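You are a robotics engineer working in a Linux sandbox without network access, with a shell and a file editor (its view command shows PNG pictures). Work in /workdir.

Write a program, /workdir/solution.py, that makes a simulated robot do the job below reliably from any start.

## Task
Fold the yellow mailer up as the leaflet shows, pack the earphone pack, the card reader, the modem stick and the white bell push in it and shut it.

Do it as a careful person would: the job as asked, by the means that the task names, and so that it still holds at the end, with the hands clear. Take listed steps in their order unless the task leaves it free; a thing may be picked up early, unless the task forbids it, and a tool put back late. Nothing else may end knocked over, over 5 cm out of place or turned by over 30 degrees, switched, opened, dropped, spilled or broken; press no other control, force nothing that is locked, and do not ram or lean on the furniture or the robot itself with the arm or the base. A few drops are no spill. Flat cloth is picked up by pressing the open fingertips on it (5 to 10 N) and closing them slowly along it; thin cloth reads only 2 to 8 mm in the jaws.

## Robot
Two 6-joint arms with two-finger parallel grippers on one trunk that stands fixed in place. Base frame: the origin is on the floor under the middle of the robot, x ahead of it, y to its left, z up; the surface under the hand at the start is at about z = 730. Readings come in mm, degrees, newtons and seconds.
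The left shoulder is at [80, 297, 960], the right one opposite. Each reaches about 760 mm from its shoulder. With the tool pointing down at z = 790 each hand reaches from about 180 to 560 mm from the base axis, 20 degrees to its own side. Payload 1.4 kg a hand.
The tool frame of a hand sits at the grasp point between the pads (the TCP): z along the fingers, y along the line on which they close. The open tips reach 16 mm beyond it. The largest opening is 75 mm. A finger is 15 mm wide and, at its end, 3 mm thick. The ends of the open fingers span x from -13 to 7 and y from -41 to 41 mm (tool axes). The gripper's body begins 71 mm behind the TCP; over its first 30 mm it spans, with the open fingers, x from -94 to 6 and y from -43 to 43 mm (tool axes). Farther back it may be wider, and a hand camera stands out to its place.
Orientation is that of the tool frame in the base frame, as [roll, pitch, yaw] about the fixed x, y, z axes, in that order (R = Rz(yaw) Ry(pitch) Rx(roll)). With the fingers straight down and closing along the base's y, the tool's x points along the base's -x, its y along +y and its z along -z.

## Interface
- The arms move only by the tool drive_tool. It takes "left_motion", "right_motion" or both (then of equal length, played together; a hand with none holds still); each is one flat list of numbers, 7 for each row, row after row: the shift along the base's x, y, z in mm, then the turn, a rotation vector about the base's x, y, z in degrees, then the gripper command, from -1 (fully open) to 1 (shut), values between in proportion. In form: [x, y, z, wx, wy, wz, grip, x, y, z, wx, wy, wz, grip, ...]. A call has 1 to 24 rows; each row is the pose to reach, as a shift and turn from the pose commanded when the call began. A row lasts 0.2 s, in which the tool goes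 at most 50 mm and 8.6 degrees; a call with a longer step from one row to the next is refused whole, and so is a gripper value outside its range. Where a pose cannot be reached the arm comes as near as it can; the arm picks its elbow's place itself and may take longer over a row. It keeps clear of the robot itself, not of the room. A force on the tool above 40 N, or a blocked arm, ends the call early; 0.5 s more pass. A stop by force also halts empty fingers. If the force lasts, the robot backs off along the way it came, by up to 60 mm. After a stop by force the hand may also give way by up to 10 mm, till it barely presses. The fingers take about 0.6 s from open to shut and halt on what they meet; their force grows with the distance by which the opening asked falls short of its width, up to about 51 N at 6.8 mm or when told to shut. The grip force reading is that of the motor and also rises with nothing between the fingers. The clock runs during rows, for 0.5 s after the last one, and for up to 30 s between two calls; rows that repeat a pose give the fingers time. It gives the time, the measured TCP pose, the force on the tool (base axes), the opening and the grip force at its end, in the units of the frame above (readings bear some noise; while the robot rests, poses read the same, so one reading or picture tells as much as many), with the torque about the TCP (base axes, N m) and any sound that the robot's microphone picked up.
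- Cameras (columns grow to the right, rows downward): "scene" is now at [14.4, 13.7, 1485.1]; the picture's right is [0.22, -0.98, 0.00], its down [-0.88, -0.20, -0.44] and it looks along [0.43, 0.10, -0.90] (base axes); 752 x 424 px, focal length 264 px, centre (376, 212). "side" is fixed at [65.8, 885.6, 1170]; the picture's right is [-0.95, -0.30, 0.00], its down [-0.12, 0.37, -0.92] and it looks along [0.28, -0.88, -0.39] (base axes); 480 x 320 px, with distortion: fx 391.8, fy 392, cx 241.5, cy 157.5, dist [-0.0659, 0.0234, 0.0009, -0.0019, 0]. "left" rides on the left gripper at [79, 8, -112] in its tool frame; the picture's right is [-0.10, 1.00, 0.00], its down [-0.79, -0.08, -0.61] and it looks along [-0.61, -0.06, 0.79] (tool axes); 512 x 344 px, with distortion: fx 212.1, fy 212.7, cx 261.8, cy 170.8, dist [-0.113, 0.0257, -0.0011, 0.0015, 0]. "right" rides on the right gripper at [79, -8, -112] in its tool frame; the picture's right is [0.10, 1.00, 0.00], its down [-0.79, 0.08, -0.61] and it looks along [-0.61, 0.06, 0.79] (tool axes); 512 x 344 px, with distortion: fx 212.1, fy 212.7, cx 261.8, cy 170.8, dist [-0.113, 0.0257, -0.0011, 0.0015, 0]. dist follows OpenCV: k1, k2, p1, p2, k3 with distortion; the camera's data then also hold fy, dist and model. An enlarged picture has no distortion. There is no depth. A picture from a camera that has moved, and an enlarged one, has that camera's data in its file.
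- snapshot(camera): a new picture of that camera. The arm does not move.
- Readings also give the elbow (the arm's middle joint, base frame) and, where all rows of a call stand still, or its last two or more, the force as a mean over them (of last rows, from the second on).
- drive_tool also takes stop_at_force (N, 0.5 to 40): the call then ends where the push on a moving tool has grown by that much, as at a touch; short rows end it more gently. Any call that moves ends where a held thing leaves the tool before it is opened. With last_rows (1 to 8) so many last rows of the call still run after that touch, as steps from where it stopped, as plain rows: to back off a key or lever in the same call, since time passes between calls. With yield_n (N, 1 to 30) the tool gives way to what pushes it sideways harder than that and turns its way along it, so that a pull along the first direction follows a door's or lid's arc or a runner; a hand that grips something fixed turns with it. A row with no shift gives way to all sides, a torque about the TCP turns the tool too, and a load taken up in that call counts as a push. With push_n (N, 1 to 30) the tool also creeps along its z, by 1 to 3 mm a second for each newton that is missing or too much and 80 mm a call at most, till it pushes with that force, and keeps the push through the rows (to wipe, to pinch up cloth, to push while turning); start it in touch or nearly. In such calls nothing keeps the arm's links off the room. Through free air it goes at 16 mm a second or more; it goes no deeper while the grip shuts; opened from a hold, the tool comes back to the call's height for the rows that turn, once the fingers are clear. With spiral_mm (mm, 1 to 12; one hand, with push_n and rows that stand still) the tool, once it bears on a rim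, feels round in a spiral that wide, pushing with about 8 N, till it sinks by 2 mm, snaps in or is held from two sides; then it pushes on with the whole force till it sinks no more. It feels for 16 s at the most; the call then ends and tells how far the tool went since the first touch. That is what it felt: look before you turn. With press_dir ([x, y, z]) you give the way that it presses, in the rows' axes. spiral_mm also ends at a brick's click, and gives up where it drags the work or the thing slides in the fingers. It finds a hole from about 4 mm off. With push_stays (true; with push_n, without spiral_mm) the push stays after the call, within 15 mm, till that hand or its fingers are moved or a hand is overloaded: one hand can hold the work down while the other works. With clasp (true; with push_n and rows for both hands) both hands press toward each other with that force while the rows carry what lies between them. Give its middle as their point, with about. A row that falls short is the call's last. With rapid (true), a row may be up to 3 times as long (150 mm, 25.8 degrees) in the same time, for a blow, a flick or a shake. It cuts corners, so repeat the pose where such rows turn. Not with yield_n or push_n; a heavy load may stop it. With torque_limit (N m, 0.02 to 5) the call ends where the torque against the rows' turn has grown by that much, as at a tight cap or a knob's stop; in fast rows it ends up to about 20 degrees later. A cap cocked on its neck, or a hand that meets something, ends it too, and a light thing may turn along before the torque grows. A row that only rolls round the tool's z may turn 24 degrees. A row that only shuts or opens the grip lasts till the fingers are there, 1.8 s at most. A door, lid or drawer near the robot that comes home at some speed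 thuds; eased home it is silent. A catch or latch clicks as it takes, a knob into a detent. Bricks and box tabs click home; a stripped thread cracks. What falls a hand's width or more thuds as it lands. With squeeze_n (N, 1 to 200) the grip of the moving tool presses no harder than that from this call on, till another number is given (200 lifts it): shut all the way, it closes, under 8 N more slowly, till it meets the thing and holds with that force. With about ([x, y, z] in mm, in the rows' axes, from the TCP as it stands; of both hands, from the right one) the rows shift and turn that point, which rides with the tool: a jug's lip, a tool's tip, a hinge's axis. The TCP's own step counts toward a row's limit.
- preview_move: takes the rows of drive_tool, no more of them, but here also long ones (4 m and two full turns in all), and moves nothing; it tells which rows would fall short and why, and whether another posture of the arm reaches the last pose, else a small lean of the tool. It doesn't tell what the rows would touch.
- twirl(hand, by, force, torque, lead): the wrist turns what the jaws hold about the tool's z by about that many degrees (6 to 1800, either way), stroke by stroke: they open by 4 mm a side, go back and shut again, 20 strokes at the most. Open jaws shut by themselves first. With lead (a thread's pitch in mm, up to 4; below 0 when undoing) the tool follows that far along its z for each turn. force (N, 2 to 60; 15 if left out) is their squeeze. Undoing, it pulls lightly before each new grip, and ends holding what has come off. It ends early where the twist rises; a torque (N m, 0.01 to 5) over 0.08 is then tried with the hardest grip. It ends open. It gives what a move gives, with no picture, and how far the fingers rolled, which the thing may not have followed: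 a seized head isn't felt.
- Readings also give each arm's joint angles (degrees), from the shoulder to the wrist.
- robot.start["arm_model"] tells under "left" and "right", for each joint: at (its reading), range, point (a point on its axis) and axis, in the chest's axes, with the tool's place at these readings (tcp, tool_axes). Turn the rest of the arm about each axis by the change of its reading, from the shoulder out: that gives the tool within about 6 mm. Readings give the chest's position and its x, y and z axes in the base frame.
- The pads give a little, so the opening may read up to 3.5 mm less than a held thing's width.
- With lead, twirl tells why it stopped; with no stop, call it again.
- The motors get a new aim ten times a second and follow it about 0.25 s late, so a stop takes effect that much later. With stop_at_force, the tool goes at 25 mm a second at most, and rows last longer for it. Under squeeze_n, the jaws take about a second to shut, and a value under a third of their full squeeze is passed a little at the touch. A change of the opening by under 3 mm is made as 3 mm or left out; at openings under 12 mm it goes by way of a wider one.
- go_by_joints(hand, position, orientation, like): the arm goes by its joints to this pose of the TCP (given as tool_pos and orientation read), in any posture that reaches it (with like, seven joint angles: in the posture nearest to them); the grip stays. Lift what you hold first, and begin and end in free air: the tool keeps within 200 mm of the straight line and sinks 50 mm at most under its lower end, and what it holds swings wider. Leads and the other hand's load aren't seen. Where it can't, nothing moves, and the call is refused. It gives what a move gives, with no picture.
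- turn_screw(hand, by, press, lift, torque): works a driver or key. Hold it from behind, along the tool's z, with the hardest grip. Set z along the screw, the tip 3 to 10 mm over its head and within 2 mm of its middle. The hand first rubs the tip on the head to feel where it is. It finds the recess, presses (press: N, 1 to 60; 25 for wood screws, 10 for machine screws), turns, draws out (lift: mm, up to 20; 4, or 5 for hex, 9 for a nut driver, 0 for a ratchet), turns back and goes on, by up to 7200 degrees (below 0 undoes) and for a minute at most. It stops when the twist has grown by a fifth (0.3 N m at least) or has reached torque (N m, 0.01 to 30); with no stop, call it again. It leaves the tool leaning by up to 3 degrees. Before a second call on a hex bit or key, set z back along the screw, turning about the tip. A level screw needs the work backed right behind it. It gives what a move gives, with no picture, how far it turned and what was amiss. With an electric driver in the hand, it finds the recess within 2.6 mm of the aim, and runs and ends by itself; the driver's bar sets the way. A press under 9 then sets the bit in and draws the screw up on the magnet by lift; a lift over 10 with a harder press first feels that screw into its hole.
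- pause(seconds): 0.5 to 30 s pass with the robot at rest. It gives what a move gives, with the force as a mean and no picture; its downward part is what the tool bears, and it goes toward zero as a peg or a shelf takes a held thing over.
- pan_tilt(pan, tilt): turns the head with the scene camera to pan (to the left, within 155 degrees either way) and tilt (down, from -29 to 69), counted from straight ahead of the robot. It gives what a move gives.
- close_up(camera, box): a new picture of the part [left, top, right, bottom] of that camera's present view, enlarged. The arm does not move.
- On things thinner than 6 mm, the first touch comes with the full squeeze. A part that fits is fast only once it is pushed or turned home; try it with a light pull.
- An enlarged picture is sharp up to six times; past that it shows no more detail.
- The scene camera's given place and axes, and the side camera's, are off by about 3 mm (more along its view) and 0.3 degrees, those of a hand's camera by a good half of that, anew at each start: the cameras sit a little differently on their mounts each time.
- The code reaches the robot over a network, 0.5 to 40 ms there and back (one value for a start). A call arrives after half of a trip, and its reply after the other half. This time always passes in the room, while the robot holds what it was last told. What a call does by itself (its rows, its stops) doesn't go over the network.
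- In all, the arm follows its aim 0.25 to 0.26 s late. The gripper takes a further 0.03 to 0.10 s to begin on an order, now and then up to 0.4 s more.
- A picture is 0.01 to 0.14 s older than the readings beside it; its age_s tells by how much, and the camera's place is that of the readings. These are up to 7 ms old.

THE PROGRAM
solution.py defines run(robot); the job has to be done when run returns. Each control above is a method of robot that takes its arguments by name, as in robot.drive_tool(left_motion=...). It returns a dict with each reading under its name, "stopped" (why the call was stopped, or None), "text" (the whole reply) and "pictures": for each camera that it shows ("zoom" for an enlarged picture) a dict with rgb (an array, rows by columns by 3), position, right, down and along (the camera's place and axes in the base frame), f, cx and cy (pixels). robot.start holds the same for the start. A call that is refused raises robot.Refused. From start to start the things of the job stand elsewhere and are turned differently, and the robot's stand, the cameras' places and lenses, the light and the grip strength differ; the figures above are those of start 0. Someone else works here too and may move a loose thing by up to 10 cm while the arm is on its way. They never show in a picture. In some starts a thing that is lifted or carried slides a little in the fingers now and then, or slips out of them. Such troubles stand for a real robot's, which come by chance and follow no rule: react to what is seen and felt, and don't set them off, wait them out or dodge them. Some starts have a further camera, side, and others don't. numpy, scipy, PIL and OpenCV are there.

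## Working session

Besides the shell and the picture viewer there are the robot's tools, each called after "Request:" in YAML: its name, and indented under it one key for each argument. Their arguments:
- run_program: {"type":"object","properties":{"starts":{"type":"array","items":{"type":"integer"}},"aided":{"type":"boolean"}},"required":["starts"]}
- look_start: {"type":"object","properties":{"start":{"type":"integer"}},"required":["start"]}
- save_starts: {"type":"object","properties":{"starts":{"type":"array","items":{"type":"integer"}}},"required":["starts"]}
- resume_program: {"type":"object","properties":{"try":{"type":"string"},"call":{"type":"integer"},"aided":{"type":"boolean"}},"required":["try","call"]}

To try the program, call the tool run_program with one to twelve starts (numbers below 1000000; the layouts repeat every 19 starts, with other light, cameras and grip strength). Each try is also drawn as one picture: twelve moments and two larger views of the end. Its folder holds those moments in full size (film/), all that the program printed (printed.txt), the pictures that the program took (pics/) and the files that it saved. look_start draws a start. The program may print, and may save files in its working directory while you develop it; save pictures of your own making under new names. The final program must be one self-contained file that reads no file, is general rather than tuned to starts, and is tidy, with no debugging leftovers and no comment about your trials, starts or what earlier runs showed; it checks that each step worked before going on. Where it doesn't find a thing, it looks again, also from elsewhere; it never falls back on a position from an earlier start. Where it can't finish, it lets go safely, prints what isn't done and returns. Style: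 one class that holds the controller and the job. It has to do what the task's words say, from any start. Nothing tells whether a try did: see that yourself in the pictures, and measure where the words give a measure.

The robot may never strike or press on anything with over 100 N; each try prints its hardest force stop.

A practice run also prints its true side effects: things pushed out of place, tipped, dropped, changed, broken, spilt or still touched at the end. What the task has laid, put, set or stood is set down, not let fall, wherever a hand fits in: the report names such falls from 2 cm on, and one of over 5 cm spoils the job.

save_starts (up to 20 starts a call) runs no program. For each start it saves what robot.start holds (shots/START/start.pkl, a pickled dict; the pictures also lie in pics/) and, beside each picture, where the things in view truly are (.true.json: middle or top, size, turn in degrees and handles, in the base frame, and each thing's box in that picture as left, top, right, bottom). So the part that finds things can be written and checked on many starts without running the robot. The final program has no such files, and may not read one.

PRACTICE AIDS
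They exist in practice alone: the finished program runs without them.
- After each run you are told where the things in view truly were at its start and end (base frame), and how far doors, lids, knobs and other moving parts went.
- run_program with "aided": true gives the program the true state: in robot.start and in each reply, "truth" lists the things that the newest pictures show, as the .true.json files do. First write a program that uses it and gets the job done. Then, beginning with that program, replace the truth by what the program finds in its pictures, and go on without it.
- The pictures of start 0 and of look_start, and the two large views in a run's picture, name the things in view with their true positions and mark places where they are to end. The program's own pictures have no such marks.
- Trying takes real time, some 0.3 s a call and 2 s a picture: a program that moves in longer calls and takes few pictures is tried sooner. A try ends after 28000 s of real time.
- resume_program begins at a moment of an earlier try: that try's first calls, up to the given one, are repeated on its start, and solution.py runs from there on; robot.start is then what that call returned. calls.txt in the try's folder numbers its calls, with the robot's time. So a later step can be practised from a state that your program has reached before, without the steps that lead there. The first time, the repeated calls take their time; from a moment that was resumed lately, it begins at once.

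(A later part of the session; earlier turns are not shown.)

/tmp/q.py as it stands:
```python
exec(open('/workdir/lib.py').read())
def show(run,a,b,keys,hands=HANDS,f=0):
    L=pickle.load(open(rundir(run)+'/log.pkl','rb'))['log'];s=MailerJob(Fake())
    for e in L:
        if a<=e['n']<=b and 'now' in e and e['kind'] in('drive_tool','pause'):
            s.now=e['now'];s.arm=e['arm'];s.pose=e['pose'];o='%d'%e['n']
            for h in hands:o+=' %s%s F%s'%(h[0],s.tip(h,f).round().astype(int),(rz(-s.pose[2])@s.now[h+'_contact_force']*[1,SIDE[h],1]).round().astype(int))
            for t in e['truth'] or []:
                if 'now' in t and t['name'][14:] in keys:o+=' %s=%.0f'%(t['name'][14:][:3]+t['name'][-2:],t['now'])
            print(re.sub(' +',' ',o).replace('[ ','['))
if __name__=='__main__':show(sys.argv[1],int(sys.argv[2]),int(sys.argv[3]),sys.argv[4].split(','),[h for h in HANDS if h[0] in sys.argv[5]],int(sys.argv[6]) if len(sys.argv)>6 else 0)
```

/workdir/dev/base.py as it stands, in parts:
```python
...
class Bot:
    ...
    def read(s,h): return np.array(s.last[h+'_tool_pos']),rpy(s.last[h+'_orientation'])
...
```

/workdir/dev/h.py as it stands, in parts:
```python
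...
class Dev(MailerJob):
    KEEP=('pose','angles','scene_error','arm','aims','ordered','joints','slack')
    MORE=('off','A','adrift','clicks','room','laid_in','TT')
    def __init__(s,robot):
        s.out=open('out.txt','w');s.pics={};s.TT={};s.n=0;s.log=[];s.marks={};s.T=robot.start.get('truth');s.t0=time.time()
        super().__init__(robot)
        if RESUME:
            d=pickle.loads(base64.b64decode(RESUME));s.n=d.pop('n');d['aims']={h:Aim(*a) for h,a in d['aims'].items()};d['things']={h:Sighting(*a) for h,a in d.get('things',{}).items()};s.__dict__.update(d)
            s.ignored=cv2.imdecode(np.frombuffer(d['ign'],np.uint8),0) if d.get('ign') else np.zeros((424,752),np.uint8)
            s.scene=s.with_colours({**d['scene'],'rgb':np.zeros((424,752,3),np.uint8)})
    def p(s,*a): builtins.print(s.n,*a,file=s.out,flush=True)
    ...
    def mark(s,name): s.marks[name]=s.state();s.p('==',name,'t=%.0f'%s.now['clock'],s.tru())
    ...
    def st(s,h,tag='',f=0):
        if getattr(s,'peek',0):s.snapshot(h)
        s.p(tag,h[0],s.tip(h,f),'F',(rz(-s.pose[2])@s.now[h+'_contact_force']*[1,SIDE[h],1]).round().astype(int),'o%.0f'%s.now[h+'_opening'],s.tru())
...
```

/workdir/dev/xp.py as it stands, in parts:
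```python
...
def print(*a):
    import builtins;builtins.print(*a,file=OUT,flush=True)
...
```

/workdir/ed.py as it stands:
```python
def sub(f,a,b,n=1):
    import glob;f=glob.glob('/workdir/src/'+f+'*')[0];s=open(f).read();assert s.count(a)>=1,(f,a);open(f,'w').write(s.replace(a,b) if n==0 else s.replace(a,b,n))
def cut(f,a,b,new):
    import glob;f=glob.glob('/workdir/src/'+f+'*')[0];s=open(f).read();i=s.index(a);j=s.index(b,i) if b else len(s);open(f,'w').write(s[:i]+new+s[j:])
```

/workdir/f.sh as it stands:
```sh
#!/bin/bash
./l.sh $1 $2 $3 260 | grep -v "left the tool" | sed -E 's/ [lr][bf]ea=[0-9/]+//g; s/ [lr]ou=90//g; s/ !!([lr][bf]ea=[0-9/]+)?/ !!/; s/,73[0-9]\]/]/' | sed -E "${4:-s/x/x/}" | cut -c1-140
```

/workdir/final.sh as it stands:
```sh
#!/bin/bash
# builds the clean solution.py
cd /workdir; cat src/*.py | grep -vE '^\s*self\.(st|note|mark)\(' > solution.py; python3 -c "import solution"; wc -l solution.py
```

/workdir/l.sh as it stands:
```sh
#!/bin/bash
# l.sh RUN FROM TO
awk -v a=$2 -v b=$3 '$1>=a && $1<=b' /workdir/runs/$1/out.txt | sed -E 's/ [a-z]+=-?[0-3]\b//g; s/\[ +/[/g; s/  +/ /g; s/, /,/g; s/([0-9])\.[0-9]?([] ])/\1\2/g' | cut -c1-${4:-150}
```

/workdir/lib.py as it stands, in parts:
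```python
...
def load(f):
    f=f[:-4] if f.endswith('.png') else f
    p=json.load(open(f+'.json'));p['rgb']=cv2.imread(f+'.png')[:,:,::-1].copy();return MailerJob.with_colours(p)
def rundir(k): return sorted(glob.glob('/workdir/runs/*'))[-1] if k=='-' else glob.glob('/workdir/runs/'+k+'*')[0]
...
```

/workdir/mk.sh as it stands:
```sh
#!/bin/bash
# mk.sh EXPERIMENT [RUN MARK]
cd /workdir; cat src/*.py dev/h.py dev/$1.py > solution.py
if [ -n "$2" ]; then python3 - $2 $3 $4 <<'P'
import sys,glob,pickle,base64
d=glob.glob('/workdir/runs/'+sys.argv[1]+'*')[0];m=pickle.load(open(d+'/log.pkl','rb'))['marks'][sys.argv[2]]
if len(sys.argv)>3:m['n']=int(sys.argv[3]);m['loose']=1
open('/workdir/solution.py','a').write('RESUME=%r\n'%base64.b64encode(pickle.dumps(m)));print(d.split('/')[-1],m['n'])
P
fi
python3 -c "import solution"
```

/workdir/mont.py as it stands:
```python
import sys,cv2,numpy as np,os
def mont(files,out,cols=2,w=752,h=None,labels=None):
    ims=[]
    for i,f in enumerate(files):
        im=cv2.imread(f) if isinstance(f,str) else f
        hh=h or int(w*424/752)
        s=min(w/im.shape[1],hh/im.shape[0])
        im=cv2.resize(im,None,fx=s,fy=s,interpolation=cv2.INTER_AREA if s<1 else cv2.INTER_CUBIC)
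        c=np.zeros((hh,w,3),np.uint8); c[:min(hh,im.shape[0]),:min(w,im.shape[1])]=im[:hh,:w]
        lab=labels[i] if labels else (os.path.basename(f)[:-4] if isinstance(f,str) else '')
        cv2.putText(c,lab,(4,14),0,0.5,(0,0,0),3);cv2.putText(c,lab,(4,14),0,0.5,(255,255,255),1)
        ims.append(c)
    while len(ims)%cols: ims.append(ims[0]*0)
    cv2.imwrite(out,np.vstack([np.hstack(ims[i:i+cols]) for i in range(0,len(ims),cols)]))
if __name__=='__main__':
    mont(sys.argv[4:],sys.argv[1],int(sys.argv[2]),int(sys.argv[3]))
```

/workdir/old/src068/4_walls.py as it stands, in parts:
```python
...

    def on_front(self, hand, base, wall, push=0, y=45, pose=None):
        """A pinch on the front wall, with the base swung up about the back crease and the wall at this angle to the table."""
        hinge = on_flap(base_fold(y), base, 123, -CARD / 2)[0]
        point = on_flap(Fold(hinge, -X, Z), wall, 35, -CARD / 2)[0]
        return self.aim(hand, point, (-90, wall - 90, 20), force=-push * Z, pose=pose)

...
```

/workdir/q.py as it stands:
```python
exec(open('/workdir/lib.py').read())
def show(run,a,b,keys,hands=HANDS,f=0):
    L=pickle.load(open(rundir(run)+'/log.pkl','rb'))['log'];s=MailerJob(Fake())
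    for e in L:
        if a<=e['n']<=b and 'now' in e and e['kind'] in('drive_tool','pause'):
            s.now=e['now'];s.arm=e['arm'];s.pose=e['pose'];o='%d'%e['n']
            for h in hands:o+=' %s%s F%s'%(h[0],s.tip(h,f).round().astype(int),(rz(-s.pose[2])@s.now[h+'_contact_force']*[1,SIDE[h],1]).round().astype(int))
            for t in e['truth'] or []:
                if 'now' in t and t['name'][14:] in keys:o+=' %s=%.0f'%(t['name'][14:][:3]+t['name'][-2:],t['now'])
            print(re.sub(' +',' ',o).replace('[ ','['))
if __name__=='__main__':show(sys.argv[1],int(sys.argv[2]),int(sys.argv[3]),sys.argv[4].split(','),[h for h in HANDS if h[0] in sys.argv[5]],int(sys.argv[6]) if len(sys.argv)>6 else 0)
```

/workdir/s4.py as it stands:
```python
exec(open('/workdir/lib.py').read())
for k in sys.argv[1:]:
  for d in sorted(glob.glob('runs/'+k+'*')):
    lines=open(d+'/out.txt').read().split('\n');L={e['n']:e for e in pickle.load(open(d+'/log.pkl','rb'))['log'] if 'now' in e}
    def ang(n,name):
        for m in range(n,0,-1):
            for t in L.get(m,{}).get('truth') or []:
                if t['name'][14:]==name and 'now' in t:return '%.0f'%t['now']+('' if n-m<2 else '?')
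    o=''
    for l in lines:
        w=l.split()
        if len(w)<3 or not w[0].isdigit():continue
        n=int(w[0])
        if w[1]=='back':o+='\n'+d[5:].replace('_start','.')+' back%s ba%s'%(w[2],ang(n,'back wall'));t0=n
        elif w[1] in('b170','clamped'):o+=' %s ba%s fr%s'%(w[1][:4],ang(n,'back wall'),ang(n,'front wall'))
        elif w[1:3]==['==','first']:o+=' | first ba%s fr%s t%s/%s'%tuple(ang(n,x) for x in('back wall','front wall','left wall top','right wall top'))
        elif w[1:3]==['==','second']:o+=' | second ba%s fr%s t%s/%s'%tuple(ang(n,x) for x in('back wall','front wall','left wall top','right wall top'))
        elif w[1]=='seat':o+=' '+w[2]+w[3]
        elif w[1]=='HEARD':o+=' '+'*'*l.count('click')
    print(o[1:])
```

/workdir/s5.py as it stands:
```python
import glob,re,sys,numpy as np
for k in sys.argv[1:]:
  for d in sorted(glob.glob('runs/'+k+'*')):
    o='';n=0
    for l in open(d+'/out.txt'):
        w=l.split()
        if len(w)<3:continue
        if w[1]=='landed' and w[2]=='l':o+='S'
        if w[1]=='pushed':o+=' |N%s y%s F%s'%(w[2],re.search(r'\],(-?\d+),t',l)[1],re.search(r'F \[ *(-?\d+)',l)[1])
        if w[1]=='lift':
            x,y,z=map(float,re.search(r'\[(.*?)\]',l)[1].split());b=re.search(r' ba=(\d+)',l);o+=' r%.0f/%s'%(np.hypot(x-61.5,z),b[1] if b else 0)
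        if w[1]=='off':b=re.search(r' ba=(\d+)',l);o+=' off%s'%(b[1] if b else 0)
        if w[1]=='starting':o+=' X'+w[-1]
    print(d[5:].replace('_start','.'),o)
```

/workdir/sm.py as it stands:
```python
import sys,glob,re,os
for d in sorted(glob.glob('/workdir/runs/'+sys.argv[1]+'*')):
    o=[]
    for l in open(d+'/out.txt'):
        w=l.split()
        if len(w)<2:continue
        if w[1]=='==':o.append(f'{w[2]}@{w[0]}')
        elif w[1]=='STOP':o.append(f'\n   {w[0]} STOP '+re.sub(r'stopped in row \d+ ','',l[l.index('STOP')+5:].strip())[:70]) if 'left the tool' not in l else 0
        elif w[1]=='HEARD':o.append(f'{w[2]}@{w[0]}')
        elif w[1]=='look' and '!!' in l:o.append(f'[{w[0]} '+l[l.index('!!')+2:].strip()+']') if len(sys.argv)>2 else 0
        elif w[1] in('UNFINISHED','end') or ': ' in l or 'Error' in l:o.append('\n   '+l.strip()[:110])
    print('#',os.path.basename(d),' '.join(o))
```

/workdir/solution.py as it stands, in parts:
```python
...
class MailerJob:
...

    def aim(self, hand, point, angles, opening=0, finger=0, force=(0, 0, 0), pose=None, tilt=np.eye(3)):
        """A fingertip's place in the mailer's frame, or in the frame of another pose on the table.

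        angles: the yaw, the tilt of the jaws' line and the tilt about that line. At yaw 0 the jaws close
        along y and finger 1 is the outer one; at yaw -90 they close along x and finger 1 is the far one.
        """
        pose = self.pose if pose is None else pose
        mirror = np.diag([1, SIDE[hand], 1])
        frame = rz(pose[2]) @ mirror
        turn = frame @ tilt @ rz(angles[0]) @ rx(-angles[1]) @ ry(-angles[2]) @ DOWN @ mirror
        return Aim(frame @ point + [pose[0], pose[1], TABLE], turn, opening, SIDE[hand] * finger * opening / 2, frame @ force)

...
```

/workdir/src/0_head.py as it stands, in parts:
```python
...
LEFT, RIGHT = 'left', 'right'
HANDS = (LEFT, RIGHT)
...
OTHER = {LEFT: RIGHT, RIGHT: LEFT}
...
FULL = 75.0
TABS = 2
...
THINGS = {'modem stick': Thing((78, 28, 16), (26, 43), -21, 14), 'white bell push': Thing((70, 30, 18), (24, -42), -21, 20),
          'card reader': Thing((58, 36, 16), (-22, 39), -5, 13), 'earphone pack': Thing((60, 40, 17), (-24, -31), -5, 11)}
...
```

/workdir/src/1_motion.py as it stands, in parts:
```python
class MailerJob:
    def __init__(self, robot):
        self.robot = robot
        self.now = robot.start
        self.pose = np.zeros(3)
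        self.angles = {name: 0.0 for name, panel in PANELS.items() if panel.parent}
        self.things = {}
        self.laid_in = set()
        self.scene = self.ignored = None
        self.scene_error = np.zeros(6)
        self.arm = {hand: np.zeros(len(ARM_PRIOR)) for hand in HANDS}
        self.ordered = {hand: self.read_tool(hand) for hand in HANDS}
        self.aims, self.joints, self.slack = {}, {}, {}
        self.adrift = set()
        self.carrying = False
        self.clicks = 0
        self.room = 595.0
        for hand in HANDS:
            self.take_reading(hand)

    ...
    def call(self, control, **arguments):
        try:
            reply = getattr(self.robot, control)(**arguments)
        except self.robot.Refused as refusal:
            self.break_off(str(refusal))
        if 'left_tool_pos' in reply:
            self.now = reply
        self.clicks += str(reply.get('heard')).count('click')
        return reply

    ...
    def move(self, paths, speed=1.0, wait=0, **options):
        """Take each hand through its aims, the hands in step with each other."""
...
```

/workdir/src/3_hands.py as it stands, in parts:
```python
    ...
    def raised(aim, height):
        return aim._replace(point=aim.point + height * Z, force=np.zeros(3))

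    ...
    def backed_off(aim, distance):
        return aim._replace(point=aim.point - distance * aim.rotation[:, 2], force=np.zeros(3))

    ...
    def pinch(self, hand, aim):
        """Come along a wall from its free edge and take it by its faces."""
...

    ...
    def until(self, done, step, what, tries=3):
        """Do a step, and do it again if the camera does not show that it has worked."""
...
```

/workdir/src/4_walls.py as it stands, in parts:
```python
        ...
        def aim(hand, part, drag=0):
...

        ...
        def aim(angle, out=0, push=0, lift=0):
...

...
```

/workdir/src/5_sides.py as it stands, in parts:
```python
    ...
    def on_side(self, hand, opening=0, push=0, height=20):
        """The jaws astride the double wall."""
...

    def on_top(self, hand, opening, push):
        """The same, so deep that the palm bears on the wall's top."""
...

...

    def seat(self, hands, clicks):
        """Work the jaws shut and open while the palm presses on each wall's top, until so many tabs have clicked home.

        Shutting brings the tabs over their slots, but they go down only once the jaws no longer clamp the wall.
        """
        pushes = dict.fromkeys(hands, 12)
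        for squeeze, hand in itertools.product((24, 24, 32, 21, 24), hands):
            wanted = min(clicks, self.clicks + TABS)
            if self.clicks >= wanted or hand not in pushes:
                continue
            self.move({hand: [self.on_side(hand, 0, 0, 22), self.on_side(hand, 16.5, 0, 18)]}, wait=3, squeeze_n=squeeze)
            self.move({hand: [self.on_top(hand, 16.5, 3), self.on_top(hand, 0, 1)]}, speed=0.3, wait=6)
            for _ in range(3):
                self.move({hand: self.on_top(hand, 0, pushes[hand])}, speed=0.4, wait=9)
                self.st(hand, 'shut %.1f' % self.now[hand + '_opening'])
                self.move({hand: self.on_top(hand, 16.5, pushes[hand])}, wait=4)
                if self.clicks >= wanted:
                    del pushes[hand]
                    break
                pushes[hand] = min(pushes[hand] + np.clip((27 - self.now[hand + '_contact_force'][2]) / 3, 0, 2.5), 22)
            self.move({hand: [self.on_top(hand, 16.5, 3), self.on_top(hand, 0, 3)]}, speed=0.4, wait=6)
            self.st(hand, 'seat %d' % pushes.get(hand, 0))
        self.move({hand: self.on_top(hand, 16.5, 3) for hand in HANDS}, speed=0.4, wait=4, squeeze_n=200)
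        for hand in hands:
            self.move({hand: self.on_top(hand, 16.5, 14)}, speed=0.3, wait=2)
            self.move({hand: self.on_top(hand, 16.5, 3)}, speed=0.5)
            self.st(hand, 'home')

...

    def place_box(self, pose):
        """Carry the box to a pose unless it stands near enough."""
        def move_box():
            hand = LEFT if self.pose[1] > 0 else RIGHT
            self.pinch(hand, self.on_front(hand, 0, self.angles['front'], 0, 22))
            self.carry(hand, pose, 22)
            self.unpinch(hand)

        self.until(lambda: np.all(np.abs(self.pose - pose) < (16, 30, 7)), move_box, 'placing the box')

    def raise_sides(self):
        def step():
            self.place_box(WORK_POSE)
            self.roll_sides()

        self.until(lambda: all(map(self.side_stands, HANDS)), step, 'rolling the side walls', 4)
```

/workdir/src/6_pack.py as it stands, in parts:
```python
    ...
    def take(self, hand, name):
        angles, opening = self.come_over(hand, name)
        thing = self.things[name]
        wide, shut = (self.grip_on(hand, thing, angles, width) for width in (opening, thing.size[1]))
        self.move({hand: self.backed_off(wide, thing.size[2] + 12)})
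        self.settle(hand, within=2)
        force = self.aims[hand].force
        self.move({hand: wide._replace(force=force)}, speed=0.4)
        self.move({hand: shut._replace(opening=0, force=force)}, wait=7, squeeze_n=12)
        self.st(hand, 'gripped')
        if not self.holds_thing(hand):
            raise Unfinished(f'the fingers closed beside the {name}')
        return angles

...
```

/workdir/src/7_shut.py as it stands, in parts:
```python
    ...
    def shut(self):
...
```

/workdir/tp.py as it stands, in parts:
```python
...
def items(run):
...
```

```bash
cd /workdir && cp -r src old/src079; python3 sm.py 079 | sed -E 's/ (s[0-6]|slid|started|first|second|wings|flap)@[0-9]+//g' | grep -v "^ *[0-9]* end"; python3 s4.py 079; python3 s5.py 079
```

```text
# 079_start54 click,@260 click,@263 
# 079_start73 click,@245 click,@253 
   350 packing the earphone pack: the fingers closed beside the earphone pack 
# 079_start76 click,@266 click,@275 
# 079_start77 click,@271 click,@273 
   345 packing the white bell push: it has slipped in the fingers 
# 079_start78 click,@225 click,@232 
# 079_start79 click,@276 click,@282 
# 079_start80 click,@268 click,@277 
# 079_start82 click,@259 click,@267 
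# 079_start85 click,@312 click,@318 
   320 STOP (right hand): the force on the tool passed its limit at 51 N (the re [ 
   320 rolling the side walls: stopped in row 3 (right hand): the force on the tool passed its limit at 51 N (the 
   395 packing the card reader: it has slipped in the fingers 
   412 packing the card reader: stopped in row 4 (right hand): the held thing left the tool; the commanded pose i 
# 079_start86 click,@292 click,@295 
# 079_start91 
   86 setting the modem stick aside: it has slipped in the fingers click,@275 click,@282 
# 079_start93 click,@281 click,@288 
079.54 backr ba85 b170 ba85 fr84 clam ba83 fr83 | first ba83 fr91 t70/-0? | second ba83? fr91? t70/78 ** 0l ** 0r
079.73 backr ba82 b170 ba84 fr83 clam ba87 fr83 | first ba86 fr91 t69/-0? ** | second ba86? fr91? t70/81 ** 0l
079.76 backr ba82 b170 ba84 fr82 clam ba84 fr83 | first ba83 fr89 t64/-0? | second ba83? fr89? t71/74 16l ** 0r ** 0l
079.77 backr ba85 b170 ba85 fr83 clam ba87 fr83 | first ba86 fr91 t70/-0? | second ba86? fr91? t70/80 ** 0l ** 0r
079.78 backr ba83 b170 ba84 fr83 clam ba85 fr83 | first ba85 fr91 t70/-0? | second ba85? fr91? t73/69 ** 0l ** 0r
079.79 backr ba84 b170 ba85 fr83 clam ba87 fr83 | first ba86 fr91 t70/-0? ** | second ba86? fr91? t70/81 ** 0l
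079.80 backr ba85 b170 ba90 fr83 clam ba90 fr84 | first ba90 fr91 t77/-0? | second ba90? fr91? t80/69 ** 0l ** 0r
079.82 backr ba86 b170 ba85 fr84 clam ba87 fr83 | first ba86 fr91 t71/-0? ** | second ba86? fr91? t71/82 ** 0l
079.85 backr ba85 b170 ba85 fr84 clam ba87 fr83 | first ba86 fr91 t70/-0? ** | second ba86? fr91? t70/80 ** 0l
079.86 backr ba84 b170 ba86 fr84 clam ba83 fr83 | first ba83 fr91 t70/-0? | second ba83? fr91? t70/79 ** 0l ** 0r
079.91 backr ba84 b170 ba89 fr83 clam ba90 fr83 | first ba90 fr91 t70/-0? | second ba90? fr91? t73/69 ** 0l ** 0r
079.93 backr ba85 b170 ba85 fr84 clam ba86 fr83 | first ba86 fr91 t70/-0? | second ba86? fr91? t72/70 ** 0l ** 0r
079.54  |N14 y-32 F-8 r179/12 r180/33 off8
079.73  |N14 y-32 F-10 r178/12 r180/33 off9
079.76 S |N14 y-29 F-10 r181/13 r174/5 off5
079.77  |N13 y7 F-5 r181/12 r174/4 off4
079.78  |N13 y13 F-11 r181/12 r183/30 off6
079.79 S |N14 y22 F-7 r181/12 r183/30 off7
079.80  |N13 y-5 F-13 r179/11 r180/28 off5
079.82  |N13 y-2 F-10 r181/11 r182/30 off7
079.85 SS |N14 y-34 F-10 r180/13 r172/4 off4
079.86  |N13 y6 F-9 r179/12 r181/31 off6
079.91  |N13 y7 F-10 r182/13 r175/4 off4
079.93 S |N14 y-35 F-9 r181/14 r183/32 off6
```

```bash
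cd /workdir && python3 q.py 079_start85 308 324 "left wall top,right wall top" lr; python3 q.py 079_start82 257 275 "left wall top,right wall top" lr; ./f.sh 079_start85 311 329 | cut -c1-170;  grep -c . runs/079_start85/printed.txt
```

```text
308 l[17 96 15] F[0 2 14] r[6 209 34] F[3 2 -3] lefop=70 rigop=7
309 l[18 96 15] F[1 2 14] r[13 138 81] F[1 3 4] lefop=70 rigop=7
310 l[19 96 15] F[0 2 11] r[15 81 69] F[0 3 -5] rigop=49 lefop=70
311 l[19 98 15] F[-1 1 13] r[12 87 19] F[-5 -2 12] rigop=87 lefop=70
312 l[22 98 17] F[1 -1 1] r[14 93 18] F[0 0 0] rigop=80 lefop=70
313 l[20 99 14] F[-4 2 14] r[14 93 16] F[-2 0 6] rigop=80 lefop=70
314 l[22 98 17] F[-1 1 0] r[14 94 15] F[-2 0 12] rigop=80 lefop=70
315 l[23 96 18] F[-2 -1 3] r[14 94 15] F[-3 0 9] lefop=70 rigop=80
316 l[22 98 14] F[-2 2 3] r[14 94 15] F[-3 0 13] rigop=80 lefop=70
317 l[20 98 11] F[-4 1 25] r[14 94 14] F[-2 1 10] rigop=80 lefop=71
318 l[21 95 9] F[-3 -1 20] r[14 94 14] F[-3 0 11] rigop=80 lefop=90
319 l[23 98 12] F[-1 -1 3] r[14 94 14] F[-3 0 12] rigop=80 lefop=90
320 l[23 97 12] F[0 0 0] r[12 96 9] F[1 0 0] lefop=89 rigop=80
321 l[24 95 46] F[1 0 -3] r[12 96 9] F[0 0 0] lefop=89 rigop=80
322 l[24 97 124] F[0 -1 -3] r[12 96 9] F[0 1 1] rigop=80 lefop=89
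323 l[24 97 124] F[0 -1 -3] r[11 98 45] F[0 1 -4] rigop=80 lefop=89
324 l[24 97 124] F[0 0 -3] r[11 98 125] F[1 0 -3] lefop=89 rigop=80
257 l[20 96 18] F[0 2 9] r[17 83 69] F[0 3 -2] rigop=46 lefop=71
258 l[21 98 17] F[1 -1 12] r[13 86 21] F[-8 0 14] rigop=90 lefop=71
259 l[24 98 20] F[1 0 1] r[14 92 13] F[0 0 0] lefop=71 rigop=80
260 l[21 99 17] F[2 -1 14] r[13 93 12] F[1 -2 3] lefop=71 rigop=80
261 l[22 97 19] F[0 0 -3] r[10 93 8] F[0 -1 4] lefop=71 rigop=82
262 l[25 96 19] F[-4 2 2] r[10 93 8] F[1 -1 5] lefop=69 rigop=82
263 l[22 98 13] F[-2 1 1] r[10 94 8] F[0 -1 7] lefop=70 rigop=82
264 l[19 98 11] F[-2 2 21] r[10 94 8] F[1 -1 5] lefop=70 rigop=82
265 l[20 95 12] F[-2 2 19] r[10 94 8] F[0 -1 4] lefop=70 rigop=82
266 l[20 98 11] F[-2 1 21] r[10 94 8] F[0 -1 6] lefop=73 rigop=82
267 l[20 95 10] F[-1 1 20] r[10 94 8] F[0 -2 6] lefop=86 rigop=82
268 l[22 97 11] F[-2 1 4] r[10 94 8] F[-1 -1 7] lefop=87 rigop=82
269 l[21 98 11] F[-1 0 2] r[17 93 10] F[-1 -1 9] lefop=86 rigop=84
270 l[19 96 9] F[-1 0 23] r[17 93 10] F[-1 1 9] lefop=90 rigop=84
271 l[21 96 10] F[0 -1 1] r[17 93 10] F[-3 0 11] lefop=89 rigop=84
272 l[21 96 10] F[-1 0 0] r[16 92 8] F[-3 0 24] lefop=89 rigop=89
273 l[21 96 10] F[0 0 2] r[19 93 12] F[-4 2 3] lefop=89 rigop=90
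274 l[17 75 19] F[-1 3 1] r[19 93 12] F[-4 2 5] lefop=89 rigop=90
275 l[-3 121 118] F[0 -1 -2] r[19 93 12] F[-3 2 5] rigop=90 lefop=89
312 HEARD click,click
313 b180 r [14 88 15] F [-2 0 6] o10 M[391,-2],1,t0 lin=110 lto=70 rin=100 rto=80
314 squeezed r [13 93 14] F [-2 0 12] o9 M[391,-2],1,t0 lin=110 lto=70 rin=100 rto=80
314 == second t=468 M[391,-2],1,t0 lin=110 lto=70 rin=100 rto=80
317 shut 8 l [19 97 11] F [-4 1 25] o9 M[392,-3],1,t0 lin=109 lto=71 rin=100 rto=80
318 HEARD click,click
319 seat 0 l [22 98 11] F [-1 -1 3] o9 M[392,-3],1,t0 lin=90 lto=90 rin=100 rto=80
320 STOP stopped in row 3 (right hand): the force on the tool passed its limit at 51 N (the re []
320 rolling the side walls: stopped in row 3 (right hand): the force on the tool passed its limit at 51 N (the readings are from after the s
328 look [-1 2 0] M[392,-3],1,t0 lin=90 lto=89 rin=99 rto=80 
328 == s4 t=488 M[392,-3],1,t0 lin=90 lto=89 rin=99 rto=80
0
```

```bash
cd /workdir && python3 - <<'E'
from ed import *
sub('1',"        self.clicks = 0\n","        self.loose_tabs, self.seated = 0, False\n")
sub('1',"self.clicks += str","self.loose_tabs -= str")
cut('5',"    def seat(self, hands, clicks):","    def place_box",'''    def rest_palm(self, hand, squeeze):
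        """Take the load off the jaws, open them a little and let the palm down on the wall's top."""
        self.move({hand: [self.on_side(hand, 0, 0, 22), self.on_side(hand, 16.5, 0, 18)]}, wait=3, squeeze_n=squeeze)
        self.move({hand: self.on_top(hand, 16.5, 3)}, speed=0.2)

    def seat(self, hands):
        """Work the jaws shut and open while the palm presses on each wall's top, until the tabs have clicked home.

        Shutting brings the tabs over their slots, but they go down only once the jaws no longer clamp the wall.
        """
        pushes = dict.fromkeys(hands, 12)
        for squeeze, hand in itertools.product((24, 24, 32, 21, 24), hands):
            wanted = max(self.loose_tabs - TABS, 0)
            if self.loose_tabs <= 0 or hand not in pushes:
                continue
            self.rest_palm(hand, squeeze)
            self.move({hand: self.on_top(hand, 0, 1)}, wait=6)
            for _ in range(3):
                self.move({hand: self.on_top(hand, 0, pushes[hand])}, speed=0.4, wait=9)
                self.st(hand, 'shut %.1f' % self.now[hand + '_opening'])
                self.move({hand: self.on_top(hand, 16.5, pushes[hand])}, wait=4)
                if self.loose_tabs <= wanted:
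                    del pushes[hand]
                    break
                pushes[hand] = min(pushes[hand] + np.clip((27 - self.now[hand + '_contact_force'][2]) / 3, 0, 2.5), 22)
            self.move({hand: [self.on_top(hand, 16.5, 3), self.on_top(hand, 0, 3)]}, speed=0.4, wait=6)
            self.st(hand, 'seat %d' % pushes.get(hand, 0))
        for hand in hands:
            self.rest_palm(hand, 200)
            self.move({hand: self.on_top(hand, 16.5, 14)}, speed=0.3, wait=2)
            self.move({hand: self.on_top(hand, 16.5, 3)}, speed=0.5)
            self.st(hand, 'home')
        self.seated = self.loose_tabs <= 0

    def side_stands(self, hand):
        return self.angles[f'{hand} outer'] > 80 and self.angles[f'{hand} top'] + self.angles[f'{hand} inner'] > 160

    def roll_sides(self):
        first = max(HANDS, key=lambda hand: (self.side_stands(hand), self.angles[f'{hand} outer'] < 30))
        hands = sorted((first, OTHER[first]), key=self.side_stands)
        self.loose_tabs, self.seated = max(self.loose_tabs, sum(TABS for hand in HANDS if not self.side_stands(hand))), False
        for hand, roll in ((first, self.first_side), (OTHER[first], self.second_side)):
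            if self.side_stands(hand):
                self.pinch(hand, self.on_side(hand))
            else:
                roll(hand)
            self.mark('first' if hand == first else 'second')
        self.seat(hands)
        self.angles.update({f'{hand} {part}': 90 for hand in HANDS for part in ('outer', 'top', 'inner')}, front=90, back=90)
        for hand in hands:
            wide = self.aim(hand, (20, 75, 22), (0, 0, 42), FULL)
            self.move({hand: [self.on_side(hand, 30, 0, 16), wide]}, speed=0.5, wait=2)
            self.move({hand: [self.backed_off(self.raised(wide, 45), 25), self.aim(hand, (0, 120, 120), (0, 0, 30), FULL)]})

''')
cut('5',"        self.until(lambda: all(map(self.side_stands, HANDS)), step",None,'''        try:
            self.until(lambda: self.seated and all(map(self.side_stands, HANDS)), step, 'rolling the side walls', 5)
        except Unfinished:
            if not all(map(self.side_stands, HANDS)):
                raise
            print('The side walls stand, but not every tab was heard to click.')
''')
E
sed -i "s/'clicks','room'/'clicks','loose_tabs','seated','room'/" dev/h.py
cat > dev/e1.py <<'E'
def experiment(s):
    s.raise_sides();s.mark('s4')
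E
./mk.sh e1 079_start85 s4; ./f.sh 079_start85 388 440 | cut -c1-150;  ./f.sh 079_start73 343 365 | cut -c1-150
```

```text
079_start85 328
390 seen c 0.86(556,-342,90)e(-1,3,0) 0.86(558,-340,93)e(1,5,3) [-90 0 12] 66.0
393 gripped r [142 344 3] F [4 1 0] o35 M[412,-1],1,t0 lto=89 rin=99 rto=80
395 packing the card reader: it has slipped in the fingers
401 look [-2 2 0] M[412,-1],1,t0 lin=90 lto=89 rin=99 rto=80 
407 seen c 0.85(508,-410,87)e(0,2,1) 0.85(508,-408,87)e(0,4,1) [-87 0 12] 66.0
410 gripped r [91 409 3] F [-2 1 1] o36 M[412,-1],1,t0 lto=89 rin=99 rto=80
420 look [-2 2 0] M[412,-1],1,t0 lin=90 lto=89 rin=99 rto=80 
426 seen c 0.86(504,-416,78)e(-1,3,0) 0.84(506,-414,78)e(1,5,0) [-78 0 12] 66.0
430 gripped r [89 414 3] F [-4 -1 2] o36 M[412,-1],1,t0 lto=89 rin=99 rto=80
434 put r [-23 -37 6] F [-4 5 2] o36 M[412,-1],1,t0 ba=89 fr=90 lin=90 lto=89 rin=99
439 look [-2 2 0] M[412,-1],1,t0 lin=90 lto=89 rin=99 rto=80 
440 packed c 0.73(404,34,90)e(-3,2,-1) [-23 14 4 62]
347 seen e 0.66(564,-302,159)e(2,-3,3) 0.71(570,-306,156)e(8,-7,0) [21 0 12] 70.0
350 gripped r [163 303 5] F [-2 -1 1] o0 M[409,-2],0,t0 ba=90 lto=88 rin=90 rto=90
350 packing the earphone pack: the fingers closed beside the earphone pack
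356 look [2 -2 0] M[409,-2],0,t0 lin=91 lto=88 rin=90 rto=90 
362 seen e 0.66(536,-252,153)e(9,-7,-2) 0.71(534,-252,153)e(7,-7,-2) [27 0 12] 70.0
365 gripped r [127 248 5] F [-4 0 1] o39 M[409,-2],0,t0 ba=90 fr=90 rin=90 rto=90
```

Request:
resume_program:
  try: "079_start85"
  call: 328
  aided: true

```text
start 85: the program ran to its end; ended at 532 s after 31 calls; force stops 1, the hardest at 51 N; side effects: none; picture: runs/080_start85/film.png
truly, at the start (base frame, mm): yellow mailer middle [321.0, 44.0, 731.0], turned -105.0 degrees; earphone pack middle [381.0, -282.0, 738.0], turned -31.0 degrees; yellow mailer inside top [325.0, 43.0, 733.0], turned -105.0 degrees; card reader middle [554.0, -252.0, 738.0], turned 88.0 degrees; modem stick middle [501.0, 260.0, 738.0], turned -19.0 degrees; white bell push middle [260.0, 365.0, 739.0], turned 4.0 degrees; yellow mailer right outer wall middle [287.0, -81.0, 731.0], turned to 0.0 degrees (shut 90.0, open 0.0); yellow mailer right wall top middle [278.0, -115.0, 731.0], turned to 0.0 degrees (shut 90.0, open 0.0); yellow mailer right front ear middle [200.0, -50.0, 731.0], turned to -0.0 degrees (shut 90.0, open 0.0); yellow mailer right inner wall middle [269.0, -148.0, 731.0], turned to 0.0 degrees (shut 90.0, open 0.0); yellow mailer left front ear middle [265.0, 186.0, 731.0], turned to -0.0 degrees (shut 90.0, open 0.0); yellow mailer left outer wall middle [355.0, 169.0, 731.0], turned to 0.0 degrees (shut 90.0, open 0.0); yellow mailer right back ear middle [377.0, -98.0, 731.0], turned to 0.0 degrees (shut 90.0, open 0.0); yellow mailer left wall top middle [364.0, 203.0, 731.0], turned to 0.0 degrees (shut 90.0, open 0.0); yellow mailer front wall middle [232.0, 68.0, 731.0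], turned to 0.0 degrees (shut 90.0, open 0.0); yellow mailer left inner wall middle [373.0, 236.0, 731.0], turned to 0.0 degrees (shut 90.0, open 0.0)
truly, at the end (base frame, mm): yellow mailer middle [377.0, 0.0, 731.0], turned -90.0 degrees; earphone pack middle [422.0, -370.0, 738.0], turned 91.0 degrees; yellow mailer inside top [381.0, 0.0, 733.0], turned -90.0 degrees; card reader middle [557.0, -345.0, 738.0], turned 90.0 degrees; modem stick middle [521.0, 338.0, 738.0], turned -90.0 degrees; white bell push middle [260.0, 365.0, 739.0], turned 4.0 degrees; yellow mailer right lid wing middle [437.0, -111.0, 855.0], turned to 1.4 degrees (shut 90.0, open 0.0); yellow mailer left lid wing middle [439.0, 110.0, 855.0], turned to 1.3 degrees (shut 90.0, open 0.0); yellow mailer left wall top middle [377.0, 95.0, 795.0], turned to 88.4 degrees (shut 90.0, open 0.0); yellow mailer right wall top middle [376.0, -95.0, 795.0], turned to 89.7 degrees (shut 90.0, open 0.0); yellow mailer left front ear middle [344.0, 95.0, 762.0], turned to 89.5 degrees (shut 90.0, open 0.0); yellow mailer right front ear middle [342.0, -95.0, 762.0], turned to 89.7 degrees (shut 90.0, open 0.0); yellow mailer left outer wall middle [377.0, 99.0, 763.0], turned to 89.6 degrees (shut 90.0, open 0.0); yellow mailer right outer wall middle [376.0, -99.0, 763.0], turned to 89.6 degrees (shut 90.0, open 0.0); yellow mailer left inner wall middle [377.0, 91.0, 764.0], turned to 90.9 degrees (shut 90.0, open 0.0); yellow mailer right inner wall middle [376.0, -91.0, 764.0], turned to 89.7 degrees (shut 90.0, open 0.0)
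truly, parts that move: yellow mailer right outer wall turns from 90 (shut) to 0 (open) degrees: 0 at the start, 0 to 90.5 on the way, 89.6 at the end; yellow mailer right wall top turns from 90 (shut) to 0 (open) degrees: 0 at the start, -0.2 to 89.7 on the way, 89.7 at the end; yellow mailer right front ear turns from 90 (shut) to 0 (open) degrees: -0 at the start, -6.6 to 161.3 on the way, 89.7 at the end; yellow mailer right inner wall turns from 90 (shut) to 0 (open) degrees: 0 at the start, 0 to 100.2 on the way, 89.7 at the end; yellow mailer left front ear turns from 90 (shut) to 0 (open) degrees: -0 at the start, -6.6 to 157.4 on the way, 89.5 at the end; yellow mailer left outer wall turns from 90 (shut) to 0 (open) degrees: 0 at the start, -0.1 to 90.5 on the way, 89.6 at the end; yellow mailer right back ear turns from 90 (shut) to 0 (open) degrees: 0 at the start, -4.2 to 157.5 on the way, 89.6 at the end; yellow mailer left wall top turns from 90 (shut) to 0 (open) degrees: 0 at the start, -0.2 to 90.1 on the way, 88.4 at the end
```

```bash
cd /workdir && python3 - <<'E'
exec(open('lib.py').read())
for r,a,b,k in(('079_start73',343,352,'earphone pack'),('079_start85',392,414,'card reader')):
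    for e in pickle.load(open(rundir(r)+'/log.pkl','rb'))['log']:
        if a<=e['n']<=b and 'now' in e and e['kind']=='drive_tool':
            n=e['now'];print(e['n'],n['right_tool_pos'],n['right_opening'],n['right_grasp_force'],[(t['centre'],t['yaw']) for t in e['truth'] or [] if t['name']==k],n.get('heard'))
E
cut -c1-110 runs/080_start85/out.txt
```

```text
345 [535.7, -288.9, 862.7] 69.6 0.0 [([562.0, -299.0, 738.0], -24.0)] None
346 [544.9, -292.7, 816.7] 69.6 0.0 [([562.0, -299.0, 738.0], -24.0)] None
348 [561.0, -300.0, 776.7] 69.6 0.0 [([530.0, -250.0, 738.0], -25.0)] None
349 [565.4, -301.8, 749.1] 69.6 0.1 [([527.0, -245.0, 738.0], -25.0)] None
350 [568.8, -304.4, 748.6] 0.0 0.0 [([527.0, -245.0, 738.0], -25.0)] None
351 [568.8, -304.4, 748.6] 0.0 0.0 [([527.0, -245.0, 738.0], -25.0)] None
352 [568.8, -304.5, 748.6] 0.0 0.1 [([527.0, -245.0, 738.0], -25.0)] None
392 [556.2, -347.4, 749.9] 65.8 0.0 [([508.0, -412.0, 738.0], 86.0)] None
393 [556.6, -347.4, 748.6] 35.4 0.1 [([508.0, -412.0, 738.0], 86.0)] None
394 [559.1, -367.0, 845.7] 11.4 0.0 [([508.0, -412.0, 738.0], 86.0)] None
395 [558.1, -367.5, 849.5] 0.0 2.1 [([508.0, -412.0, 738.0], 86.0)] None
396 [557.9, -367.5, 849.3] 0.0 2.3 [([508.0, -412.0, 738.0], 86.0)] None
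397 [557.9, -367.5, 849.3] 0.0 2.9 [([508.0, -412.0, 738.0], 86.0)] None
398 [558.9, -377.8, 892.1] 0.0 2.1 [([508.0, -412.0, 738.0], 86.0)] None
399 [552.9, -382.5, 976.2] 0.0 2.4 [([508.0, -412.0, 738.0], 86.0)] None
400 [294.0, -402.9, 916.3] 75.0 0.0 [([508.0, -412.0, 738.0], 86.0)] None
405 [505.5, -441.0, 861.7] 64.9 0.1 [([508.0, -412.0, 738.0], 86.0)] None
406 [505.2, -432.2, 816.8] 64.9 0.1 [([508.0, -412.0, 738.0], 86.0)] None
408 [506.3, -421.5, 775.9] 64.9 0.0 [([508.0, -412.0, 738.0], 86.0)] None
409 [506.5, -415.1, 749.9] 64.9 0.1 [([508.0, -412.0, 738.0], 86.0)] None
410 [506.4, -414.9, 748.1] 35.9 3.6 [([509.0, -412.0, 738.0], 87.0)] None
411 [503.5, -435.5, 845.5] 18.9 0.1 [([505.0, -419.0, 738.0], 78.0)] None
412 [502.7, -435.5, 850.4] 3.7 0.1 [([505.0, -419.0, 738.0], 78.0)] None
413 [502.9, -435.5, 850.7] 0.0 32.1 [([505.0, -419.0, 738.0], 78.0)] None
414 [502.9, -435.5, 850.7] 0.0 32.3 [([505.0, -419.0, 738.0], 78.0)] None
334 carried r [-58.9  18.5  36.5] F [-1  1  4] o2 M[378, 3, 733],0,t1 ba=89 fr=90 lfea=90 lin=90 lto=89 rbea=9
339 look [-2  2  0]  M[376, 1, 731],0,t0 lfea=90 lin=90 lou=90 lto=89 lwi=1 rfea=90 rin=99 rou=90 rto=80 rwi=1
342 == first t=508 M[376, -1, 731],-1,t0 ba=89 fr=90 lbea=90 lfea=90 lin=91 lou=90 lto=89 lwi=1 rin=99
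345 == second t=513 M[376, 0, 732],-1,t0 lbea=90 lfea=90 lin=91 lou=90 lto=89 rbea=90 rfea=90 rin=100 rou=90 r
349 home l [21.1 94.9 11.6] F [-5  3  6] o17 M[376, 0, 732],-1,t0 lbea=90 lfea=90 lin=91 lou=90 lto=89 rbea=90
353 home r [21.2 95.2 12.5] F [-4  3  3] o16 M[376, 0, 731],0,t0 lbea=90 lfea=90 lin=91 lou=90 lto=88 rbea=90 
359 look [-3  2  0]  M[377, 0, 731],0,t0 lfea=90 lin=91 lou=90 lto=88 lwi=1 rfea=90 rin=90 rou=90 rto=90 rwi=1
359 == s4 t=532 M[377, 0, 731],0,t0 lfea=90 lin=91 lou=90 lto=88 lwi=1 rfea=90 rin=90 rou=90 rto=90 rwi=1
359 end t=532 real=70
```

```bash
cd /workdir && cat > s6.py <<'E'
exec(open('lib.py').read())
for k in sys.argv[1:]:
  for d in sorted(glob.glob('runs/'+k+'*')):
    G=[(int(l.split()[0]),{'l':LEFT,'r':RIGHT}[l.split()[2]]) for l in open(d+'/out.txt') if ' gripped ' in l]
    L={e['n']:e['now'] for e in pickle.load(open(d+'/log.pkl','rb'))['log'] if 'now' in e}
    o=[]
    for n,h in G:
        O=[L[n+i][h+'_opening'] for i in(-1,0,1,2,3)];F=[L[n+i][h+'_grasp_force'] for i in(0,1)]
        o.append('%.0f>%.0f f%.0f/%.0f'%(*O[:2],*F)+('' if O[4]>O[1]-3 else ' SLIP%s'%np.round(O[2:]).astype(int)))
    print(d[5:].replace('_start','.'),' | '.join(o))
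E
python3 s6.py 078 079
```

```text
078.54 65>36 f15/16 | 58>28 f13/13 | 60>30 f0/12 | 66>36 f12/12 | 70>39 f12/12
078.62 58>28 f12/12 | 60>30 f0/14 | 58>28 f11/12 | 60>30 f13/15 | 75>42 f0/9 SLIP[38 38 38] | 66>37 f15/15 | 70>39 f11/11
078.64 69>39 f13/13 | 58>28 f11/11 | 58>28 f12/12 | 60>30 f12/11 | 56>37 f10/10 | 70>0 f31/32 | 71>39 f8/7
078.65 70>39 f11/11 | 60>30 f13/0 SLIP[18  2  0] | 60>30 f12/14 | 58>28 f12/0 SLIP[7 0 0] | 58>28 f13/14 | 60>30 f8/8 | 66>36 f14/14 | 70>39 f8/8
078.68 71>40 f8/8 | 66>36 f16/0 SLIP[19  9  0] | 66>36 f15/16 | 58>28 f14/14 | 60>30 f1/15 | 65>36 f15/15 | 70>40 f2/11
078.69 66>36 f14/14 | 58>28 f13/14 | 60>30 f15/15 | 65>36 f16/16 | 75>41 f12/12
078.70 58>28 f11/11 | 60>30 f12/12 | 65>36 f14/14 | 72>40 f5/12
078.71 66>36 f1/15 | 58>27 f13/14 | 58>28 f16/16 | 60>30 f16/16 | 66>36 f15/15 | 70>40 f0/12
078.73 66>36 f16/16 | 58>0 f0/0 | 58>28 f14/0 SLIP[26  0  0] | 58>28 f13/13 | 60>30 f4/14 | 65>36 f14/15 | 70>40 f13/12
078.75 58>28 f14/0 SLIP[1 1 1] | 58>28 f16/16 | 60>30 f15/15 | 66>36 f1/14 | 72>40 f7/14
079.54 65>36 f15/16 | 58>28 f15/14 | 60>30 f4/17 | 65>36 f14/15 | 70>39 f11/11
079.73 65>36 f16/16 | 58>28 f15/14 | 60>30 f14/13 | 66>36 f14/14 | 70>0 f0/0 | 70>39 f12/12
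079.76 72>39 f11/11 | 58>28 f13/12 | 60>30 f10/9 | 66>38 f0/12 | 71>40 f8/8
079.77 60>30 f14/14 | 58>28 f3/15 | 58>28 f15/15 | 69>39 f0/0 SLIP[12  0  0] | 60>30 f12/12 | 66>36 f12/12 | 70>39 f13/12
079.78 58>28 f13/13 | 60>30 f1/13 | 66>36 f14/14 | 72>39 f13/12
079.79 70>39 f13/14 | 65>36 f8/8 | 58>28 f7/13 | 60>30 f12/12 | 66>36 f16/16 | 72>39 f15/15
079.80 58>28 f14/14 | 60>30 f16/15 | 58>28 f12/12 | 60>30 f14/13 | 66>36 f13/14 | 71>39 f8/8
079.82 58>28 f15/14 | 65>36 f12/12 | 58>28 f16/15 | 60>29 f15/15 | 66>35 f15/14 | 70>39 f13/13
079.85 70>39 f11/11 | 58>28 f12/11 | 66>36 f3/14 | 58>28 f13/13 | 59>30 f14/14 | 66>35 f0/0 SLIP[11  0  0] | 65>36 f4/0 SLIP[19  4  0] | 65>36 f15/15 | 70>39 f10/10
079.86 60>30 f14/14 | 70>39 f11/12 | 66>36 f11/11 | 58>28 f12/12 | 60>30 f14/15 | 66>36 f15/14 | 72>40 f8/7
079.91 60>30 f13/12 | 66>36 f0/14 SLIP[27 27 27] | 66>28 f14/13 | 60>30 f14/14 | 65>36 f1/14 | 75>43 f4/13
079.93 66>35 f13/13 | 60>30 f12/12 | 58>28 f1/13 | 60>30 f10/10 | 65>36 f14/14 | 70>40 f10/10
```

```bash
cd /workdir && python3 - <<'E'
from ed import *
sub('6',"""        self.move({hand: shut._replace(opening=0, force=force)}, wait=7, squeeze_n=12)
""","""        for wait in (8, 2, 2, 2, 2, 2):
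            before = self.now[hand + '_opening']
            self.move({hand: shut._replace(opening=0, force=force)}, wait=wait, squeeze_n=12)
            if before - self.now[hand + '_opening'] < 1:
                break
""")
E
python3 - <<'E'
exec(open('lib.py').read())
for d in sorted(glob.glob('runs/06[7-9]*')+glob.glob('runs/07[089]*')):
    last={};o=[];held=0
    for e in pickle.load(open(d+'/log.pkl','rb'))['log']:
        if 'now' not in e:continue
        n=e['now']
        for t in e['truth'] or []:
            if t['name'] in THINGS:
                c=np.array(t['centre']);k=t['name']
                h=min(HANDS,key=lambda h:np.linalg.norm(c-n[h+'_tool_pos']))
                if k in last and c[2]<740 and last[k][0][2]<740 and np.linalg.norm(c-last[k][0])>14:o.append('%s@%d-%d:%d d%d o%d'%(k[0],last[k][1],e['n'],np.linalg.norm(c-last[k][0]),np.linalg.norm(last[k][0]-n[h+'_tool_pos']),n[h+'_opening']))
                last[k]=c,e['n']
    if o:print(d[5:].replace('_start','.'),o)
E
```

```text
068.30 ['e@47-48:58 d43 o70', 'e@48-49:19 d69 o70']
070.50 ['w@358-359:51 d81 o59', 'w@369-370:15 d143 o68']
070.51 ['m@365-366:70 d42 o57', 'm@366-367:22 d81 o57']
070.56 ['e@425-426:57 d49 o71', 'e@426-427:39 d73 o71']
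078.54 ['m@278-279:58 d80 o58', 'm@282-283:30 d126 o58']
078.64 ['e@511-512:38 d41 o70', 'e@512-513:18 d49 o70']
078.65 ['w@70-71:36 d111 o18', 'm@384-385:53 d109 o6', 'c@439-440:59 d79 o65', 'c@443-444:14 d127 o65']
078.68 ['c@70-71:53 d109 o19']
078.73 ['m@375-376:66 d37 o58']
078.75 ['m@52-53:26 d106 o0']
079.54 ['c@49-50:55 d79 o65']
079.73 ['e@347-348:58 d38 o69']
079.77 ['w@329-330:70 d80 o60']
079.85 ['c@390-391:77 d40 o65']
```

```bash
cd /workdir && grep -n "tilt=" src/*.py; python3 - <<'E'
from ed import *
sub('1',", pose=None, tilt=np.eye(3)):",", pose=None):")
sub('1',"frame @ tilt @ rz","frame @ rz")
E
./final.sh; python3 - <<'E'
import ast,re,collections
s=open('/workdir/solution.py').read();t=ast.parse(s)
c=collections.Counter(re.findall(r'[A-Za-z_]\w*',s))
for n in ast.walk(t):
    if isinstance(n,(ast.FunctionDef,ast.ClassDef)) and c[n.name]<2:print('unused def',n.name)
    if isinstance(n,ast.FunctionDef):
        st={x.id for x in ast.walk(n) if isinstance(x,ast.Name) and isinstance(x.ctx,ast.Store)}|{a.arg for a in n.args.args}
        ld={x.id for x in ast.walk(n) if isinstance(x,ast.Name) and isinstance(x.ctx,ast.Load)}
        if st-ld-{'_'}:print(n.name,st-ld-{'_'})
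for n in t.body:
    if isinstance(n,ast.Assign):
        for x in ast.walk(n.targets[0]):
            if isinstance(x,ast.Name) and c[x.id]<2:print('unused const',x.id)
print(sorted(collections.Counter(len(l)//10*10 for l in s.split('\n')).items())[-4:])
print([i for i,l in enumerate(s.split('\n'),1) if len(l)>130])
E
python3 -m pyflakes solution.py 2>&1 | head -3; grep -n "#" solution.py | cut -c1-150
```

```text
src/1_motion.py:60:    def aim(self, hand, point, angles, opening=0, finger=0, force=(0, 0, 0), pose=None, tilt=np.eye(3)):
src/2_vision.py:100:            self.call('pan_tilt', pan=pan, tilt=tilt)
src/5_sides.py:3:    def under_side(self, hand, angle, radius, opening=0, tilt=58):
1592 solution.py
unused def __init__
braced {'self'}
lift_front {'along', 'inward'}
hook {'along', 'inward'}
[(110, 85), (120, 55), (130, 15), (140, 4)]
[29, 461, 464, 710, 1004, 1099, 1236, 1238, 1245, 1262, 1328, 1395, 1424, 1425, 1493]
python3.13: No module named pyflakes
30:# What a pixel shows: no mailer, a face, a cut edge or a step in shading; and the cost of drawing one where another is seen.
44:# A fingertip's place: point, the tool's rotation, opening, the tip's shift along the jaws, push.
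47:# A fold: a point on the crease, and the way that the flap points at 0 and at 90 degrees.
49:# A thing's length, width and height; the middle of its near side in the box; the hand's tilt from the lid and its lean.
365:    # ------------------------------------------------------------------ moving the arms
510:    # ------------------------------------------------------------------ seeing
738:    # ------------------------------------------------------------------ ways of handling card
867:    # ------------------------------------------------------------------ the front and back walls and their ears
1035:    # ------------------------------------------------------------------ the double side walls
1199:    # ------------------------------------------------------------------ finding the four things
1288:    # ------------------------------------------------------------------ moving and packing them
1481:    # ------------------------------------------------------------------ the lid
1563:    # ------------------------------------------------------------------ the job
```

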